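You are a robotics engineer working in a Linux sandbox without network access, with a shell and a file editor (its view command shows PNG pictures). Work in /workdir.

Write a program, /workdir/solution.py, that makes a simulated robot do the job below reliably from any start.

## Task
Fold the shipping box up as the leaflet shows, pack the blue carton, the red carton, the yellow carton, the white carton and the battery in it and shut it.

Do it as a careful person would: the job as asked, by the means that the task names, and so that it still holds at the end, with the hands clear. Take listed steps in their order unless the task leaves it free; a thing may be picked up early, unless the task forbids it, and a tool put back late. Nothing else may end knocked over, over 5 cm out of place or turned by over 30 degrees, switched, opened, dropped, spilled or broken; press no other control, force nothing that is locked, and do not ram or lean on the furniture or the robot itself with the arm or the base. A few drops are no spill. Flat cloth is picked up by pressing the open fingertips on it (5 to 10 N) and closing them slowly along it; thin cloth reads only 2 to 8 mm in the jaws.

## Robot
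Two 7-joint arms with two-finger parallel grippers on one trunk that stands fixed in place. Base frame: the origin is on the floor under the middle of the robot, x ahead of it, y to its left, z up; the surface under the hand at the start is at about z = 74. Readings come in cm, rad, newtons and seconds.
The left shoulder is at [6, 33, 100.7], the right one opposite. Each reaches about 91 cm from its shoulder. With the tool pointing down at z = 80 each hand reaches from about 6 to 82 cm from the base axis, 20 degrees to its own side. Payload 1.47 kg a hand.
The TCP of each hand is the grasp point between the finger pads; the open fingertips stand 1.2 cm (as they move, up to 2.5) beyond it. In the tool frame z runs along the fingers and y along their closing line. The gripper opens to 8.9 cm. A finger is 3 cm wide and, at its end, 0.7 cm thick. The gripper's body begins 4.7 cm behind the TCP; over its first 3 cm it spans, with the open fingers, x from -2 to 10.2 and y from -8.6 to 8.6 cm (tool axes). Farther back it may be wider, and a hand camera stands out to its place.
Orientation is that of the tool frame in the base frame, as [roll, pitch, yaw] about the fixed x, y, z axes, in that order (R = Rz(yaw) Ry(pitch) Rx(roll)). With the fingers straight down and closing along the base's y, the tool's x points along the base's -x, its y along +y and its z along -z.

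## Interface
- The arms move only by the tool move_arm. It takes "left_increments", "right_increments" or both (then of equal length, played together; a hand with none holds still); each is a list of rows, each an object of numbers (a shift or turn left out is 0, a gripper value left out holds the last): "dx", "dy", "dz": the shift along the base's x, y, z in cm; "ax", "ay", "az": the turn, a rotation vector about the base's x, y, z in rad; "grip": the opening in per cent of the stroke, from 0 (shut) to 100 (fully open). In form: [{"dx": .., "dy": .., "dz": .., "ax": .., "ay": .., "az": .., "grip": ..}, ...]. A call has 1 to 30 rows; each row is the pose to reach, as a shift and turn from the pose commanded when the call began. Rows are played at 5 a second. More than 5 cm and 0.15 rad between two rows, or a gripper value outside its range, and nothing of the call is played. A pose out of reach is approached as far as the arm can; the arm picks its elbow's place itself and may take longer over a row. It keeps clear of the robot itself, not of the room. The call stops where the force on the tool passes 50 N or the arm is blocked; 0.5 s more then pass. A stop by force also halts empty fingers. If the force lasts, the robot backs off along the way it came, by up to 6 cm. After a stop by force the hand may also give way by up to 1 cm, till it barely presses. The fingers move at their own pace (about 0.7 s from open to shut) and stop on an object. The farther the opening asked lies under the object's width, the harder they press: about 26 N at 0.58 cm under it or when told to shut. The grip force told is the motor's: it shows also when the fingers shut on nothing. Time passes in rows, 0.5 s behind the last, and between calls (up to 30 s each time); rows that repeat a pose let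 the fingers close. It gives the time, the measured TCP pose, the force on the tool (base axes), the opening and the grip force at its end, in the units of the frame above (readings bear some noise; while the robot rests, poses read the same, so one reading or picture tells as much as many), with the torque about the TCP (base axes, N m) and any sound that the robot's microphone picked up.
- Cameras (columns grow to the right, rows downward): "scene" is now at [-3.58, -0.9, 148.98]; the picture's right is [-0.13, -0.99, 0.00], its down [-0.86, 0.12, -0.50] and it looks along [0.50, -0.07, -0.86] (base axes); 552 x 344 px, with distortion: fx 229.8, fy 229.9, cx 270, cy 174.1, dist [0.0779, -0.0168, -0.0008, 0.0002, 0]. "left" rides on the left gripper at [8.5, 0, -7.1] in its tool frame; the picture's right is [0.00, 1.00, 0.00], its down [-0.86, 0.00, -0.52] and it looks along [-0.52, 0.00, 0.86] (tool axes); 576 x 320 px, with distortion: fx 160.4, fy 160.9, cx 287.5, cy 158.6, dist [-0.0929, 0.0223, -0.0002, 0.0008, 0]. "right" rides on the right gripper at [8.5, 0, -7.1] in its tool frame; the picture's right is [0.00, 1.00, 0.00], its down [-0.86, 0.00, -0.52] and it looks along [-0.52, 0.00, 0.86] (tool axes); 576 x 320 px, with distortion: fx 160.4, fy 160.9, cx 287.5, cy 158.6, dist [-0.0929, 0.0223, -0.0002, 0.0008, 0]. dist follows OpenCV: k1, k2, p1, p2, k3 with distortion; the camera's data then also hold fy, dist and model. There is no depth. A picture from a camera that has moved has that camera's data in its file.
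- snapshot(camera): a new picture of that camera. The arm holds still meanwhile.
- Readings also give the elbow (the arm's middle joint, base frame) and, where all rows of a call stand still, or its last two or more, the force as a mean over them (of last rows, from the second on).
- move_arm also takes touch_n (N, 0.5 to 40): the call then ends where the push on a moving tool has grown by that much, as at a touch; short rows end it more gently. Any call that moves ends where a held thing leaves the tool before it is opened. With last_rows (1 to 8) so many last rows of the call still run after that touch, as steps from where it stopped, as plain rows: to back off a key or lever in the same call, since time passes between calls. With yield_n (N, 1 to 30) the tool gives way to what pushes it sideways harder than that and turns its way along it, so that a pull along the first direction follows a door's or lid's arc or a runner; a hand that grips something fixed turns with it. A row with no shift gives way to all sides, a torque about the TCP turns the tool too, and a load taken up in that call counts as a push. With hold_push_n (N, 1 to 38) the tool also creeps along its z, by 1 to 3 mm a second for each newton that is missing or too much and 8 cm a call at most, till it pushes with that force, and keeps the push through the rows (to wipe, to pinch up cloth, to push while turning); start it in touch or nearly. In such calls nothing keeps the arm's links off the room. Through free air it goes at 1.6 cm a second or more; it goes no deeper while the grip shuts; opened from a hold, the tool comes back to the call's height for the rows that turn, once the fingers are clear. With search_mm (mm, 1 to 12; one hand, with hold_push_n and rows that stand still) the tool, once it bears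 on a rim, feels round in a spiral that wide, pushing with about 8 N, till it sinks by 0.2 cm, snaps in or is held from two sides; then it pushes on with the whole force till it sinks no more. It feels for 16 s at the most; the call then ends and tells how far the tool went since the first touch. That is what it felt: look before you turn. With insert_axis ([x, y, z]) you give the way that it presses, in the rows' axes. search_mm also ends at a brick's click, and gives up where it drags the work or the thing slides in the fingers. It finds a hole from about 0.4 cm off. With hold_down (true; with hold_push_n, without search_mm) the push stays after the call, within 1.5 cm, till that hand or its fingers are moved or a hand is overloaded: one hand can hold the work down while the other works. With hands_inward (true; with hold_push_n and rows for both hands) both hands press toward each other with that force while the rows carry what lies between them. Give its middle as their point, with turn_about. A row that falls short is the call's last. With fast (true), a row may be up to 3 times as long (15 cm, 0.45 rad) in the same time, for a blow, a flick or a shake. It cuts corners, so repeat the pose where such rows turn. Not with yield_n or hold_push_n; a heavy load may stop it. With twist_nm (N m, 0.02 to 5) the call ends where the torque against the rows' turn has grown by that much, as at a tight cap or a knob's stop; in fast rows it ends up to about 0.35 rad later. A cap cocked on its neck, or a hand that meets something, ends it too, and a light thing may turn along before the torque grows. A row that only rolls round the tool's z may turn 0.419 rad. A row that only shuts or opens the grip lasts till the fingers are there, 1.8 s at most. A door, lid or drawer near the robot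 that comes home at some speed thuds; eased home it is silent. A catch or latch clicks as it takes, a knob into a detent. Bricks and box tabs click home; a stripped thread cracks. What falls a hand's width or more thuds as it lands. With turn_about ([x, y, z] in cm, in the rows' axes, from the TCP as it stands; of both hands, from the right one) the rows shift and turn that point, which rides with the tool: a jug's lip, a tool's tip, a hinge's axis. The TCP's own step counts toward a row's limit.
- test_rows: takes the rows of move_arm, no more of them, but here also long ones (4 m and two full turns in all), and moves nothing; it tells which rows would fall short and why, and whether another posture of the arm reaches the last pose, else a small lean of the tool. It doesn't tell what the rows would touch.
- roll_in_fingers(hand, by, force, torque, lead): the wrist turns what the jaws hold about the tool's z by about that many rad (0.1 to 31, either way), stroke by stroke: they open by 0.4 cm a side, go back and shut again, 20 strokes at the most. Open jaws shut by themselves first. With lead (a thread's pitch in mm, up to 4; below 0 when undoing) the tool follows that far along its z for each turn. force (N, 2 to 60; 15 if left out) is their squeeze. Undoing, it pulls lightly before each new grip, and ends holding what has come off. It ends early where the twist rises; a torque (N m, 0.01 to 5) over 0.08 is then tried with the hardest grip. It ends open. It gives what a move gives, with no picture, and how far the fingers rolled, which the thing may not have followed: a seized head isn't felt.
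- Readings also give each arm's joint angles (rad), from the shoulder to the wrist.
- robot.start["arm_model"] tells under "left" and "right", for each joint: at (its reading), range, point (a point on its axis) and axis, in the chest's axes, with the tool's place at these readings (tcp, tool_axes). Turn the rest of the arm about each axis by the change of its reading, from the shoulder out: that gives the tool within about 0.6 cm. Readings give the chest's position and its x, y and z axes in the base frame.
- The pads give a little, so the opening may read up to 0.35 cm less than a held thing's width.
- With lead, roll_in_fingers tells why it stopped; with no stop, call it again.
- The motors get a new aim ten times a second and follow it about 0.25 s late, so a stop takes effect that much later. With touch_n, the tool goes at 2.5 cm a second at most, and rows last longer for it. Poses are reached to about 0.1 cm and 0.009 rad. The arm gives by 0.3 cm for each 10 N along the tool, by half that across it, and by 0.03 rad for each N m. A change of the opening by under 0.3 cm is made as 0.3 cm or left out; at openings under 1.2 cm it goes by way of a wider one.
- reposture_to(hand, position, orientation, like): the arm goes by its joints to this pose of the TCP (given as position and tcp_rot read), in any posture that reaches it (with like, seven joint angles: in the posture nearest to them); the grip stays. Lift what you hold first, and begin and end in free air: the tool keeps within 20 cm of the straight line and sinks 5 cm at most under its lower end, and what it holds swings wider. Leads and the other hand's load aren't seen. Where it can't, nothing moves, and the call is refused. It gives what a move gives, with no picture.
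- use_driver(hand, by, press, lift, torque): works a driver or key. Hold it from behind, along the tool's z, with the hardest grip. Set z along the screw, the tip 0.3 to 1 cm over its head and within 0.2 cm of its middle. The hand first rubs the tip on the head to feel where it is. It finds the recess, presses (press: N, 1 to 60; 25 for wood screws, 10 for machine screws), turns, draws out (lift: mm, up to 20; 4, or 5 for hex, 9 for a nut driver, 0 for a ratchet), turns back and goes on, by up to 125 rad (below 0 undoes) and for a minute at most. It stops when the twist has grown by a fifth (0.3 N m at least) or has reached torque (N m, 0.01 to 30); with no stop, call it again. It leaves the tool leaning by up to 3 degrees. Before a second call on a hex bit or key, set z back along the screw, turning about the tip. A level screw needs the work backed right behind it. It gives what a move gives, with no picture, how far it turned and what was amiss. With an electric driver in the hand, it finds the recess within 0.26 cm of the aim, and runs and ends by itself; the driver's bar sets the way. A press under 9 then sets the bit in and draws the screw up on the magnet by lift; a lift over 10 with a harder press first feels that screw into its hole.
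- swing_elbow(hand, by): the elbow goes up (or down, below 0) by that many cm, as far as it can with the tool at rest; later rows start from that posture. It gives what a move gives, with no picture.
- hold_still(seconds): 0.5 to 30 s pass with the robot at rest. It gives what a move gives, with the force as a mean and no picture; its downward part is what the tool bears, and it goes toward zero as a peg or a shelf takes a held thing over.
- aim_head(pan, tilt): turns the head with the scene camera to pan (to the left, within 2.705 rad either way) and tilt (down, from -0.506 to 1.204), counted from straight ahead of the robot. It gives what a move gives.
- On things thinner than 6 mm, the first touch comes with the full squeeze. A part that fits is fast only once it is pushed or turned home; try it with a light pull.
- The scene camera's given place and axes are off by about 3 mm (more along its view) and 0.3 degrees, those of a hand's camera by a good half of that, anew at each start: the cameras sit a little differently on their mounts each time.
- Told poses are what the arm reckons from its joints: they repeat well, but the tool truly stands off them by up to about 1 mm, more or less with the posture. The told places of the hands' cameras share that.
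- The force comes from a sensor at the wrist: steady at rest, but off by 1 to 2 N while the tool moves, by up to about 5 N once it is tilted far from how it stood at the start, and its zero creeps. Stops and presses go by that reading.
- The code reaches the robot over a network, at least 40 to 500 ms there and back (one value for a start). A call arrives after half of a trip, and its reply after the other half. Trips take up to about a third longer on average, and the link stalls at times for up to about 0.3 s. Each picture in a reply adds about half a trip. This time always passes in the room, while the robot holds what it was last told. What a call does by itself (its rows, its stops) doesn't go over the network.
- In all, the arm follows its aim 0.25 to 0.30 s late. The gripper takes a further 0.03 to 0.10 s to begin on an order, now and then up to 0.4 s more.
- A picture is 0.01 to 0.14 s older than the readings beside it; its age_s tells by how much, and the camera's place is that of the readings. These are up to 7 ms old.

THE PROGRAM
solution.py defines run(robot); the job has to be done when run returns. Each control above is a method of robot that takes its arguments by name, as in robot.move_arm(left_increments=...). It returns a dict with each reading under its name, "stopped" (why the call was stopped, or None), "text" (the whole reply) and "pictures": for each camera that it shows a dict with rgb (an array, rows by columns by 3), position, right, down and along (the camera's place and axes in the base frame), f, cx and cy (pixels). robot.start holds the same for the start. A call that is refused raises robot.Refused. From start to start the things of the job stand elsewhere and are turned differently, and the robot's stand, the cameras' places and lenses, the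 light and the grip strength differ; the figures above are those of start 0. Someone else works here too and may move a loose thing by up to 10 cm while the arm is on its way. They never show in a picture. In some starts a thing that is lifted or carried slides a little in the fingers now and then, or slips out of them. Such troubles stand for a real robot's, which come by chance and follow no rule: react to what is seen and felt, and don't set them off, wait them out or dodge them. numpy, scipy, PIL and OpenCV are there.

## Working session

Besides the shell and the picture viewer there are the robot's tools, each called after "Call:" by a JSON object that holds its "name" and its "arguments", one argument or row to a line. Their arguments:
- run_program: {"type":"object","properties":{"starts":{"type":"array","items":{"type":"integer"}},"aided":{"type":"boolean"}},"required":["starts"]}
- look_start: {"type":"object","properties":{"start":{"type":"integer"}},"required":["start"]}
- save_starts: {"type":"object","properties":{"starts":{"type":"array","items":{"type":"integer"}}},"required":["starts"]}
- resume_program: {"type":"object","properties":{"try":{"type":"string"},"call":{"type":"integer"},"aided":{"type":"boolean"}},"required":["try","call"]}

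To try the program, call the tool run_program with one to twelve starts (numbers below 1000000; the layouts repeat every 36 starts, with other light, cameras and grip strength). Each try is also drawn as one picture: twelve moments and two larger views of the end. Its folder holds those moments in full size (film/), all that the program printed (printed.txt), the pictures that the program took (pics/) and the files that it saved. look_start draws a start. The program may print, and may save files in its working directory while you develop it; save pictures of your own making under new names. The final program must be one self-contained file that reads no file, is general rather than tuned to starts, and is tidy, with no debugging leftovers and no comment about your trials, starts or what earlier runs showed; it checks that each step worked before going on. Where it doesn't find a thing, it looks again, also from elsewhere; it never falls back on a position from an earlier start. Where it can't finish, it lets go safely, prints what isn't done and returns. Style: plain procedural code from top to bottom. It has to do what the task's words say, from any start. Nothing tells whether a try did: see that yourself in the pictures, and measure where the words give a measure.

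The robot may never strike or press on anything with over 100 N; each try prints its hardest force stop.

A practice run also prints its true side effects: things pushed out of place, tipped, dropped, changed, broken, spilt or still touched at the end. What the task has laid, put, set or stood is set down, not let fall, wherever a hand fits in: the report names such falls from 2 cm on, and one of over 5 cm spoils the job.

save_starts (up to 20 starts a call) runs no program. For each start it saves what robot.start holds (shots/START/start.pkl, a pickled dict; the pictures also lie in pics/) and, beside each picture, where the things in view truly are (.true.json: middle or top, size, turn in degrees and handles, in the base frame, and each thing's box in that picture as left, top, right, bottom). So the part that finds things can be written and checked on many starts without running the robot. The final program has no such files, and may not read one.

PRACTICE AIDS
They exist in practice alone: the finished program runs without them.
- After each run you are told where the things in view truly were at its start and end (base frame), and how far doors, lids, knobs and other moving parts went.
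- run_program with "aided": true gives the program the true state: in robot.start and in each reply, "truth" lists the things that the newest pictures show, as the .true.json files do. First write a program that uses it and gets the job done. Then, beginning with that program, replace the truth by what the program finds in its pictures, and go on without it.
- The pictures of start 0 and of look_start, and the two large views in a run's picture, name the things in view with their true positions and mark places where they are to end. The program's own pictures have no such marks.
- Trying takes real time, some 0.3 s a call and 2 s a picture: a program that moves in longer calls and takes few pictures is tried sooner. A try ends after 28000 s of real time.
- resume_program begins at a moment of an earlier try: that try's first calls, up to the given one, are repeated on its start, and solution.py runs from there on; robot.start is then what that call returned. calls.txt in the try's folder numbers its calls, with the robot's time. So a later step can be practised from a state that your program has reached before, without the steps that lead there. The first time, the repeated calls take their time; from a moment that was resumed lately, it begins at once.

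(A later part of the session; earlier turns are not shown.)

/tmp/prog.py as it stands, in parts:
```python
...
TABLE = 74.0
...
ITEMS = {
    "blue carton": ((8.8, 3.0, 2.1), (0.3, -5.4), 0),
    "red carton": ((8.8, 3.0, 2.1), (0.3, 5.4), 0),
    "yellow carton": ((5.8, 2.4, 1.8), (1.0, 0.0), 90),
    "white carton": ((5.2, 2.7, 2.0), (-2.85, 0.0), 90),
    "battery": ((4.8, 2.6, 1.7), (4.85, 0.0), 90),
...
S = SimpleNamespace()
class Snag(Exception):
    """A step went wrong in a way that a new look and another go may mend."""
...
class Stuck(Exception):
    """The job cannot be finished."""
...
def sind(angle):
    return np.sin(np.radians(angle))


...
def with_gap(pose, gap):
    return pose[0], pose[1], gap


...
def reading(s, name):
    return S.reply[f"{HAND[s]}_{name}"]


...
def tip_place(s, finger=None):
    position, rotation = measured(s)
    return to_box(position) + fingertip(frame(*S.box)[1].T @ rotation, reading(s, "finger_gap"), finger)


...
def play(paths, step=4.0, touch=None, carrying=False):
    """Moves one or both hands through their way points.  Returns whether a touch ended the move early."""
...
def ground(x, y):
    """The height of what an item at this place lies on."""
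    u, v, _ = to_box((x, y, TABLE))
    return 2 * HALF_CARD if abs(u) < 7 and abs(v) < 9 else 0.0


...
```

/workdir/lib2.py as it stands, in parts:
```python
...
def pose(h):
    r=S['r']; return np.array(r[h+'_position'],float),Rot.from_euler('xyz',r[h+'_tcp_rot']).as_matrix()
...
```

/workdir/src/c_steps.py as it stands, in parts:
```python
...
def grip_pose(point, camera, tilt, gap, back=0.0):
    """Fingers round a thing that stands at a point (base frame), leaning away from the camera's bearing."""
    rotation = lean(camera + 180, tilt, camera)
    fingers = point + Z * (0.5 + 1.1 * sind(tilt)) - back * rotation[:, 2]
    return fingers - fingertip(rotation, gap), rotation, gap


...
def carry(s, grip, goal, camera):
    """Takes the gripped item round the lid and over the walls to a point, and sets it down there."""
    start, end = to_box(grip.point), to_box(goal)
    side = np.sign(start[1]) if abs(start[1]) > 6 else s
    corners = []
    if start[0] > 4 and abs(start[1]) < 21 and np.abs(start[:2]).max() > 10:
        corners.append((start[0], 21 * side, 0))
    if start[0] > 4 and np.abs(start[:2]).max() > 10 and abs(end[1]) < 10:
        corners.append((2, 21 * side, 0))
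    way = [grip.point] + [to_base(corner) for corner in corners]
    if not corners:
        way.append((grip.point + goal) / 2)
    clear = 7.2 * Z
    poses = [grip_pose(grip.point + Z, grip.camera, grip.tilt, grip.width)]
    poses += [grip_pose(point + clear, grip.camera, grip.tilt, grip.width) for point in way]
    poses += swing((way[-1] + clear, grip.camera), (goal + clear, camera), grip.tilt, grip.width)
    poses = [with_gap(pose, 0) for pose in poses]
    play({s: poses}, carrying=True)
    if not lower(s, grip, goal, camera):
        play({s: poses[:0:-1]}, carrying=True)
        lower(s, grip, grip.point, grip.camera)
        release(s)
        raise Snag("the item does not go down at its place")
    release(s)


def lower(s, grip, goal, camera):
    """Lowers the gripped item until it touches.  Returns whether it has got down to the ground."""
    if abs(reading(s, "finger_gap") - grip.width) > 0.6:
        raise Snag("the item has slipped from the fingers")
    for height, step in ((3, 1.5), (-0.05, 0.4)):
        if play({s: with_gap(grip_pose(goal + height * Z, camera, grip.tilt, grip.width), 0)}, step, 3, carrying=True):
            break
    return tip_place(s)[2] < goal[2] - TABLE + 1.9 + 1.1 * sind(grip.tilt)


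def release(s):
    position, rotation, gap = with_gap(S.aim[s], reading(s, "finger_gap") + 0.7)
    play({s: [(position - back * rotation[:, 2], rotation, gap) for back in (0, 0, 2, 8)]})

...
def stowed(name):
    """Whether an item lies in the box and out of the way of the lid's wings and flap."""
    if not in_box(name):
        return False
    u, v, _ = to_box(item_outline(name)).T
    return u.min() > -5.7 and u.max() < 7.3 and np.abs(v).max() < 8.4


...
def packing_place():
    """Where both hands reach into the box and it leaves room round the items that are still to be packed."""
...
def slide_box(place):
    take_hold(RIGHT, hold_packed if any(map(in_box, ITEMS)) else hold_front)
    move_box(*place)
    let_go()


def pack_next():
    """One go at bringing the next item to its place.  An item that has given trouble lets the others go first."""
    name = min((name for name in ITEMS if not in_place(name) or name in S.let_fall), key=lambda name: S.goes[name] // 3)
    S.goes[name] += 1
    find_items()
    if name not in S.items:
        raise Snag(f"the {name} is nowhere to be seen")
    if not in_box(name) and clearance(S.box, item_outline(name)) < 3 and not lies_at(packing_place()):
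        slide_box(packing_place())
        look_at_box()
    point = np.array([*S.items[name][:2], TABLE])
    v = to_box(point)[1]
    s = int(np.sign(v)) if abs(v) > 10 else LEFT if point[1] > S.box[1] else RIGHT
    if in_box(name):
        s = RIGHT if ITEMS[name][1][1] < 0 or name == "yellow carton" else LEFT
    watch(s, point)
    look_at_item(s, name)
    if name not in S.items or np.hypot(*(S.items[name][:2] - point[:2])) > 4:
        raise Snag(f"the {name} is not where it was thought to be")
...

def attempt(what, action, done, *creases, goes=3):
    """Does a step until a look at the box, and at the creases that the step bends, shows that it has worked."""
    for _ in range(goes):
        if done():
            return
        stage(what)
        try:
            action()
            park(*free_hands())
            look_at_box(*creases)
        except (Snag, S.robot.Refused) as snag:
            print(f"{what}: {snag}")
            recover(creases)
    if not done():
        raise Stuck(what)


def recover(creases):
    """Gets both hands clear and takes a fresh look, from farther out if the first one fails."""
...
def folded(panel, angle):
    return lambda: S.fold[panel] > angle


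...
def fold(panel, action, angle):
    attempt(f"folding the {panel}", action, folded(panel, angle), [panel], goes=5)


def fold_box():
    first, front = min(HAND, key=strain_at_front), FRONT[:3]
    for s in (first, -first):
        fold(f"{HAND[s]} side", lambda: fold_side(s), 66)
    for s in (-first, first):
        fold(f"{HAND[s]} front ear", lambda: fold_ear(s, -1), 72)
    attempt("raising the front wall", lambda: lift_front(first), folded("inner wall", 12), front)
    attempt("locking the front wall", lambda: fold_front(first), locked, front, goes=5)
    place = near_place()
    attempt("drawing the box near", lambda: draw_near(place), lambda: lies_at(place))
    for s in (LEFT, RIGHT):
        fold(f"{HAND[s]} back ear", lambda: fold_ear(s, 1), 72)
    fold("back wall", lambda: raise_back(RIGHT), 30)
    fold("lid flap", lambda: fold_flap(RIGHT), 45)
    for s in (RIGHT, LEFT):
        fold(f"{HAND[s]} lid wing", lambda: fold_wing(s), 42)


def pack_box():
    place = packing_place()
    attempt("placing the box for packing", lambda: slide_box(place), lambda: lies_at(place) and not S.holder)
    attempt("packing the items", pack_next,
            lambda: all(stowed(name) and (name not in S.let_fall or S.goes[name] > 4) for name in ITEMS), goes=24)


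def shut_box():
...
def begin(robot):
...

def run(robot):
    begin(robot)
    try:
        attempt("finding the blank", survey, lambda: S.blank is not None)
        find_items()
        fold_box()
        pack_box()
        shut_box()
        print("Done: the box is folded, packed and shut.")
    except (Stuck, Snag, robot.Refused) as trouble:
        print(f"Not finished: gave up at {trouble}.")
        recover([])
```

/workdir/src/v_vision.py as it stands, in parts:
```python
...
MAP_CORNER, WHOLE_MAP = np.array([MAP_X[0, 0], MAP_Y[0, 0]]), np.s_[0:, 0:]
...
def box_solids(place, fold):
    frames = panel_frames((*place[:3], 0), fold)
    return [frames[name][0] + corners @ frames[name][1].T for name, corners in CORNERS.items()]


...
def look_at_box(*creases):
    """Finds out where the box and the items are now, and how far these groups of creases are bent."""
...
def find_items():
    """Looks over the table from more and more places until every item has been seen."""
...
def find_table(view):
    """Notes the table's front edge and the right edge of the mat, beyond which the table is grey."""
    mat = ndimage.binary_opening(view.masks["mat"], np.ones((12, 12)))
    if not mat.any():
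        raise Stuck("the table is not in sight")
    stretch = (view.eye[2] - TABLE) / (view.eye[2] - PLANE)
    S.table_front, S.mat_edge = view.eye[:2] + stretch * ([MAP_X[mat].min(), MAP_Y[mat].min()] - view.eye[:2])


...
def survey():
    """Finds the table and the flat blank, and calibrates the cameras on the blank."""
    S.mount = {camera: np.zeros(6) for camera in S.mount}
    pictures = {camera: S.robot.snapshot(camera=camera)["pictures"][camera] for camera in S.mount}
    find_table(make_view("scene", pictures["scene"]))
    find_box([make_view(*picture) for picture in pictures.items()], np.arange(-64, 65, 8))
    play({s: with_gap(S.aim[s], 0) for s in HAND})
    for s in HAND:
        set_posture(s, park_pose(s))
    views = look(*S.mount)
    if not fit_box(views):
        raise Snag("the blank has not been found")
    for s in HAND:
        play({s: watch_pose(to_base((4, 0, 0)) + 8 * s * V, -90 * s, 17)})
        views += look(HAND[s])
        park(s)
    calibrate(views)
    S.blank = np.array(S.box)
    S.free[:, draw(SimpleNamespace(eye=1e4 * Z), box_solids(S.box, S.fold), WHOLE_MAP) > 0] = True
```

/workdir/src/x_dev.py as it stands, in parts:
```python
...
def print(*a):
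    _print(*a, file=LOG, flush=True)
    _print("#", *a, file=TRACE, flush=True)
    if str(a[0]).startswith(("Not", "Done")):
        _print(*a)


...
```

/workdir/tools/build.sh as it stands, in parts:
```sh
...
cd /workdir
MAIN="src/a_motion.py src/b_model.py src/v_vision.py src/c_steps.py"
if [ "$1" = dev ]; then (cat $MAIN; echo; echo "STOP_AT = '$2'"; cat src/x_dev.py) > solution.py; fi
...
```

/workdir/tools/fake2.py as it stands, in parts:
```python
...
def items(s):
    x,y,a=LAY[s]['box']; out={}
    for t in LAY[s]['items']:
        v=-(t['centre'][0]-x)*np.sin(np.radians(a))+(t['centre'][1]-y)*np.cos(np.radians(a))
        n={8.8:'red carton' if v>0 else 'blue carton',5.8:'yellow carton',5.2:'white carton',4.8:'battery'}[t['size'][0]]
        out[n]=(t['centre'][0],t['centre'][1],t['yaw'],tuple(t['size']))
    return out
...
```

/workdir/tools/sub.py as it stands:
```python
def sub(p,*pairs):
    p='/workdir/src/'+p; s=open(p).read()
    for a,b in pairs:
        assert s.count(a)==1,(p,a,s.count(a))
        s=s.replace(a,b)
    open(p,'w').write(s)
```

View /workdir/view/leaflet.png

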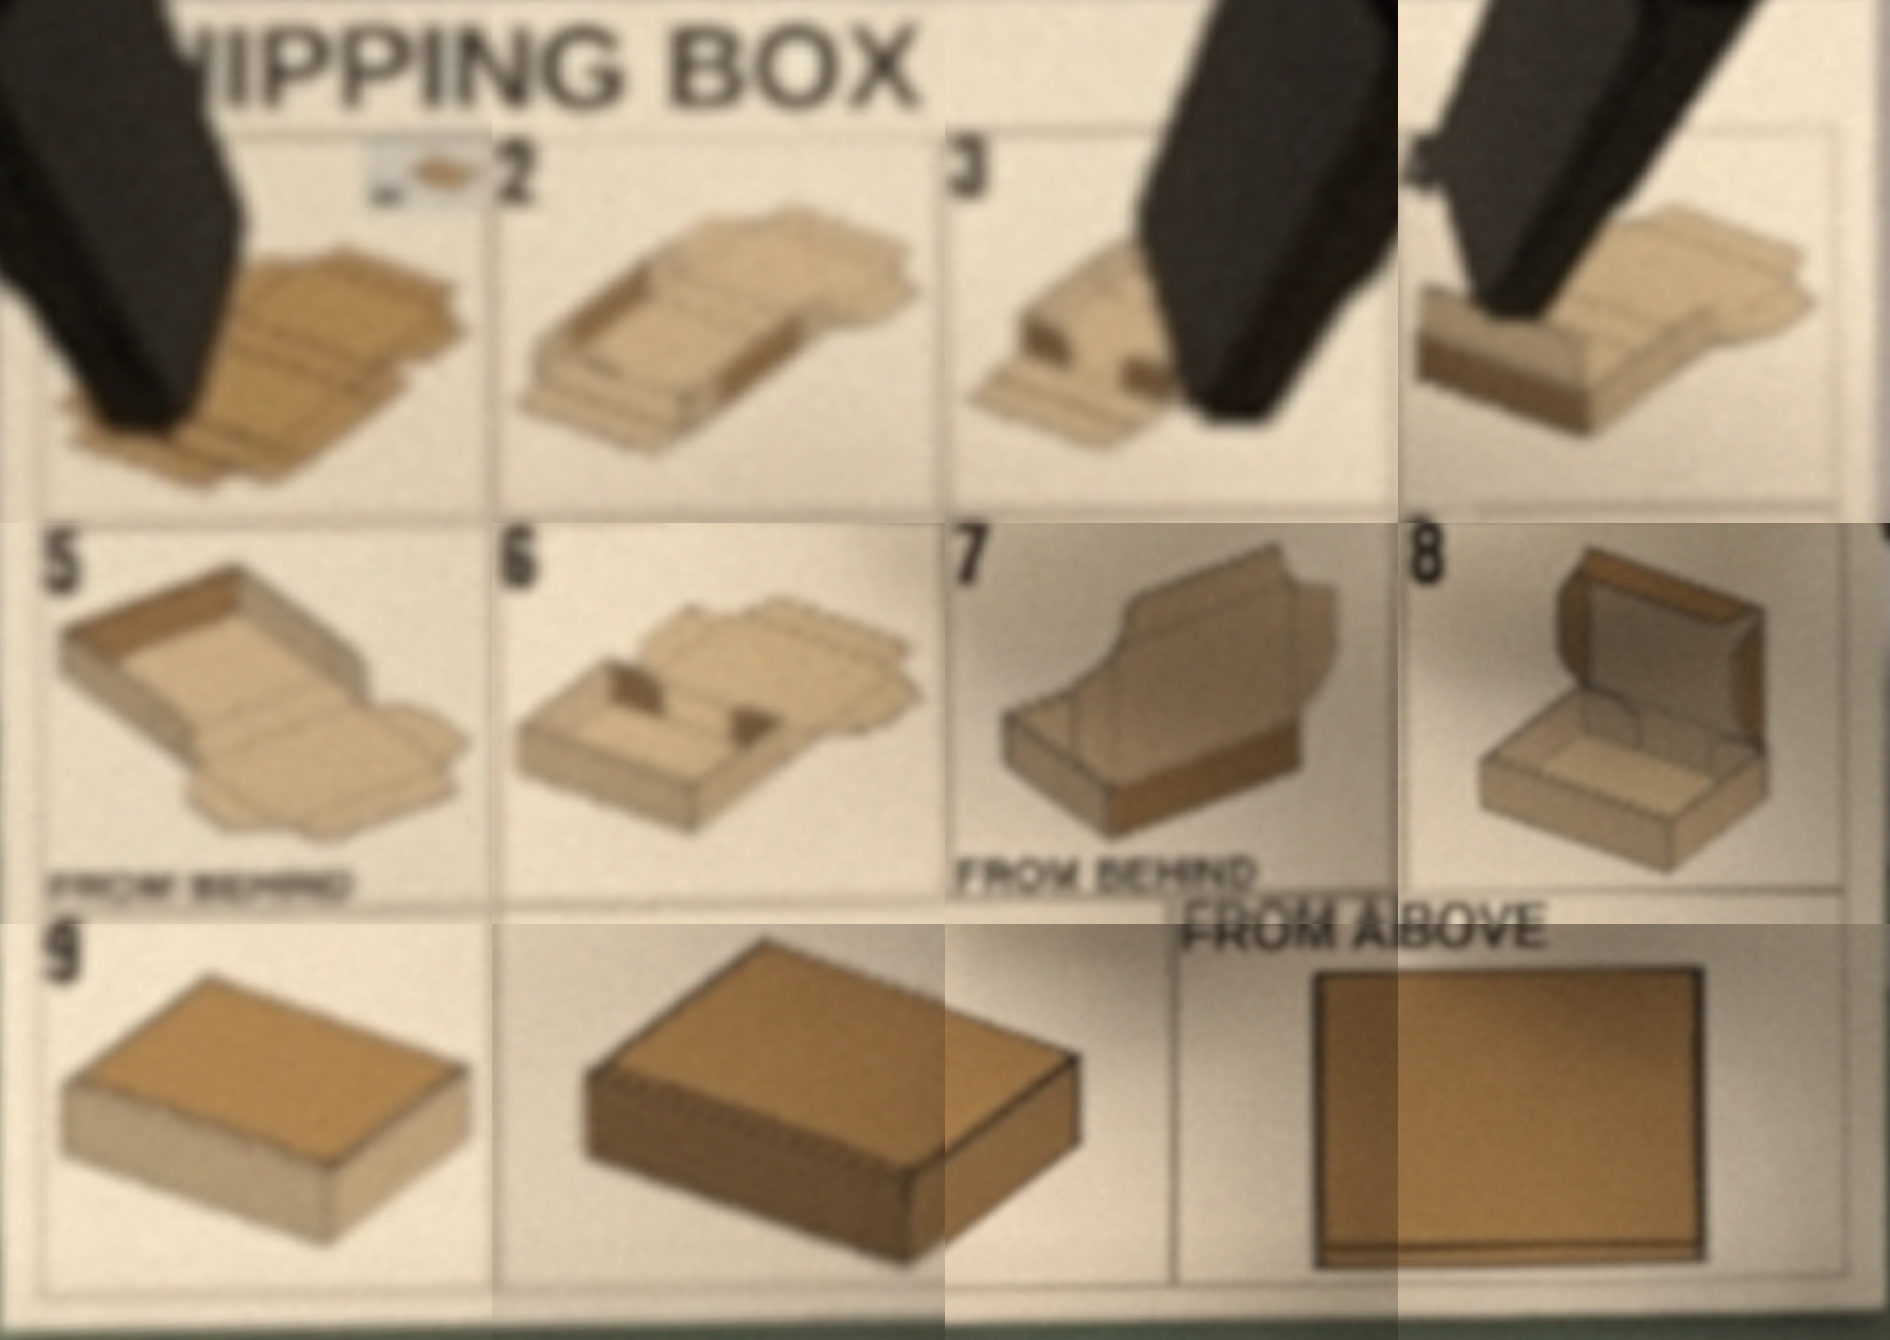

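```bash
cd /workdir/tools; cat > /tmp/e.py <<'EOF'
from sub import sub
sub('c_steps.py',
("""    poses = [with_gap(pose, 0) for pose in poses]
    play({s: poses}, carrying=True)
    if not lower(s, grip, goal, camera):
        play({s: poses[:0:-1]}, carrying=True)
        lower(s, grip, grip.point, grip.camera)
        release(s)
        raise Snag("the item does not go down at its place")
    release(s)


def lower(s, grip, goal, camera):
    \"\"\"Lowers the gripped item until it touches.  Returns whether it has got down to the ground.\"\"\"
    if abs(reading(s, "finger_gap") - grip.width) > 0.6:
        raise Snag("the item has slipped from the fingers")
    for height, step in ((3, 1.5), (-0.05, 0.4)):
        if play({s: with_gap(grip_pose(goal + height * Z, camera, grip.tilt, grip.width), 0)}, step, 3, carrying=True):
            break
    return tip_place(s)[2] < goal[2] - TABLE + 1.9 + 1.1 * sind(grip.tilt)


def release(s):
""","""    poses = [with_gap(pose, 0) for pose in poses]
    try:
        play({s: poses}, carrying=True)
        set_down(s, grip, goal, camera)
    except Snag:
        if reading(s, "finger_gap") > 1:
            # An item that is still between the fingers goes back to where it lay, by the way it came.
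            nearest = 1 + np.argmin([np.linalg.norm(pose[0] - S.aim[s][0]) for pose in poses[1:]])
            play({s: poses[nearest:0:-1]}, carrying=True)
            set_down(s, grip, grip.point, grip.camera)
        raise


def set_down(s, grip, goal, camera):
    \"\"\"Lowers the gripped item until it touches, and lets go of it if it has got down to the ground.\"\"\"
    if reading(s, "finger_gap") < 1:
        raise Snag("the item has slipped from the fingers")
    for height, step in ((3, 1.5), (-0.05, 0.4)):
        if play({s: with_gap(grip_pose(goal + height * Z, camera, grip.tilt, grip.width), 0)}, step, 3, carrying=True):
            break
    if tip_place(s)[2] > goal[2] - TABLE + 1.9 + 1.1 * sind(grip.tilt):
        raise Snag("the item does not go down at its place")
"""),
("""        slide_box(packing_place())
        look_at_box()
    point =""","""        slide_box(packing_place())
        return
    point ="""),
("def attempt(what, action, done, *creases, goes=3):","def attempt(what, action, done, *creases, goes=5):"),
("folded(panel, angle), [panel], goes=5)","folded(panel, angle), [panel])"),
("locked, front, goes=5)","locked, front)"),
("""def run(robot):
    begin(robot)
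    try:
        attempt("finding the blank", survey, lambda: S.blank is not None)
        find_items()
        fold_box()
        pack_box()
        shut_box()
        print("Done: the box is folded, packed and shut.")
    except (Stuck, Snag, robot.Refused) as trouble:
        print(f"Not finished: gave up at {trouble}.")
        recover([])
""","""def run(robot):
    begin(robot)
    to_do = ["folding the box", "packing it", "shutting it"]
    try:
        attempt("finding the blank", survey, lambda: S.blank is not None)
        for phase in (fold_box, pack_box, shut_box):
            phase()
            to_do.pop(0)
        print("Done: the box is folded, packed and shut.")
    except Stuck as step:
        recover([])
        missing = [name for name in ITEMS if not stowed(name)]
        print(f"Gave up at {step}.  Not done: {', '.join(to_do)}.  Not in the box: {', '.join(missing) or 'nothing'}.")
"""))
sub('v_vision.py',
("""    \"\"\"Finds the table and the flat blank, and calibrates the cameras on the blank.\"\"\"""","""    \"\"\"Finds the table and the flat blank, calibrates the cameras on the blank, and finds the items.\"\"\""""),
("""box_solids(S.box, S.fold), WHOLE_MAP) > 0] = True
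""","""box_solids(S.box, S.fold), WHOLE_MAP) > 0] = True
    look_at_box()
    find_items()
"""),
("""raise Stuck("the table is not in sight")""","""raise Snag("the table is not in sight")"""))
EOF
PYTHONPATH=. python /tmp/e.py; cd ..; grep -n "release(\|lower(" src/*.py; sed -n '/^def carry/,/^def free_spot/p' src/c_steps.py
```

```text
def carry(s, grip, goal, camera):
    """Takes the gripped item round the lid and over the walls to a point, and sets it down there."""
    start, end = to_box(grip.point), to_box(goal)
    side = np.sign(start[1]) if abs(start[1]) > 6 else s
    corners = []
    if start[0] > 4 and abs(start[1]) < 21 and np.abs(start[:2]).max() > 10:
        corners.append((start[0], 21 * side, 0))
    if start[0] > 4 and np.abs(start[:2]).max() > 10 and abs(end[1]) < 10:
        corners.append((2, 21 * side, 0))
    way = [grip.point] + [to_base(corner) for corner in corners]
    if not corners:
        way.append((grip.point + goal) / 2)
    clear = 7.2 * Z
    poses = [grip_pose(grip.point + Z, grip.camera, grip.tilt, grip.width)]
    poses += [grip_pose(point + clear, grip.camera, grip.tilt, grip.width) for point in way]
    poses += swing((way[-1] + clear, grip.camera), (goal + clear, camera), grip.tilt, grip.width)
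    poses = [with_gap(pose, 0) for pose in poses]
    try:
        play({s: poses}, carrying=True)
        set_down(s, grip, goal, camera)
    except Snag:
        if reading(s, "finger_gap") > 1:
            # An item that is still between the fingers goes back to where it lay, by the way it came.
            nearest = 1 + np.argmin([np.linalg.norm(pose[0] - S.aim[s][0]) for pose in poses[1:]])
            play({s: poses[nearest:0:-1]}, carrying=True)
            set_down(s, grip, grip.point, grip.camera)
        raise


def set_down(s, grip, goal, camera):
    """Lowers the gripped item until it touches, and lets go of it if it has got down to the ground."""
    if reading(s, "finger_gap") < 1:
        raise Snag("the item has slipped from the fingers")
    for height, step in ((3, 1.5), (-0.05, 0.4)):
        if play({s: with_gap(grip_pose(goal + height * Z, camera, grip.tilt, grip.width), 0)}, step, 3, carrying=True):
            break
    if tip_place(s)[2] > goal[2] - TABLE + 1.9 + 1.1 * sind(grip.tilt):
        raise Snag("the item does not go down at its place")
    position, rotation, gap = with_gap(S.aim[s], reading(s, "finger_gap") + 0.7)
    play({s: [(position - back * rotation[:, 2], rotation, gap) for back in (0, 0, 2, 8)]})


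def free_spot(s, name, grip, heights):
```

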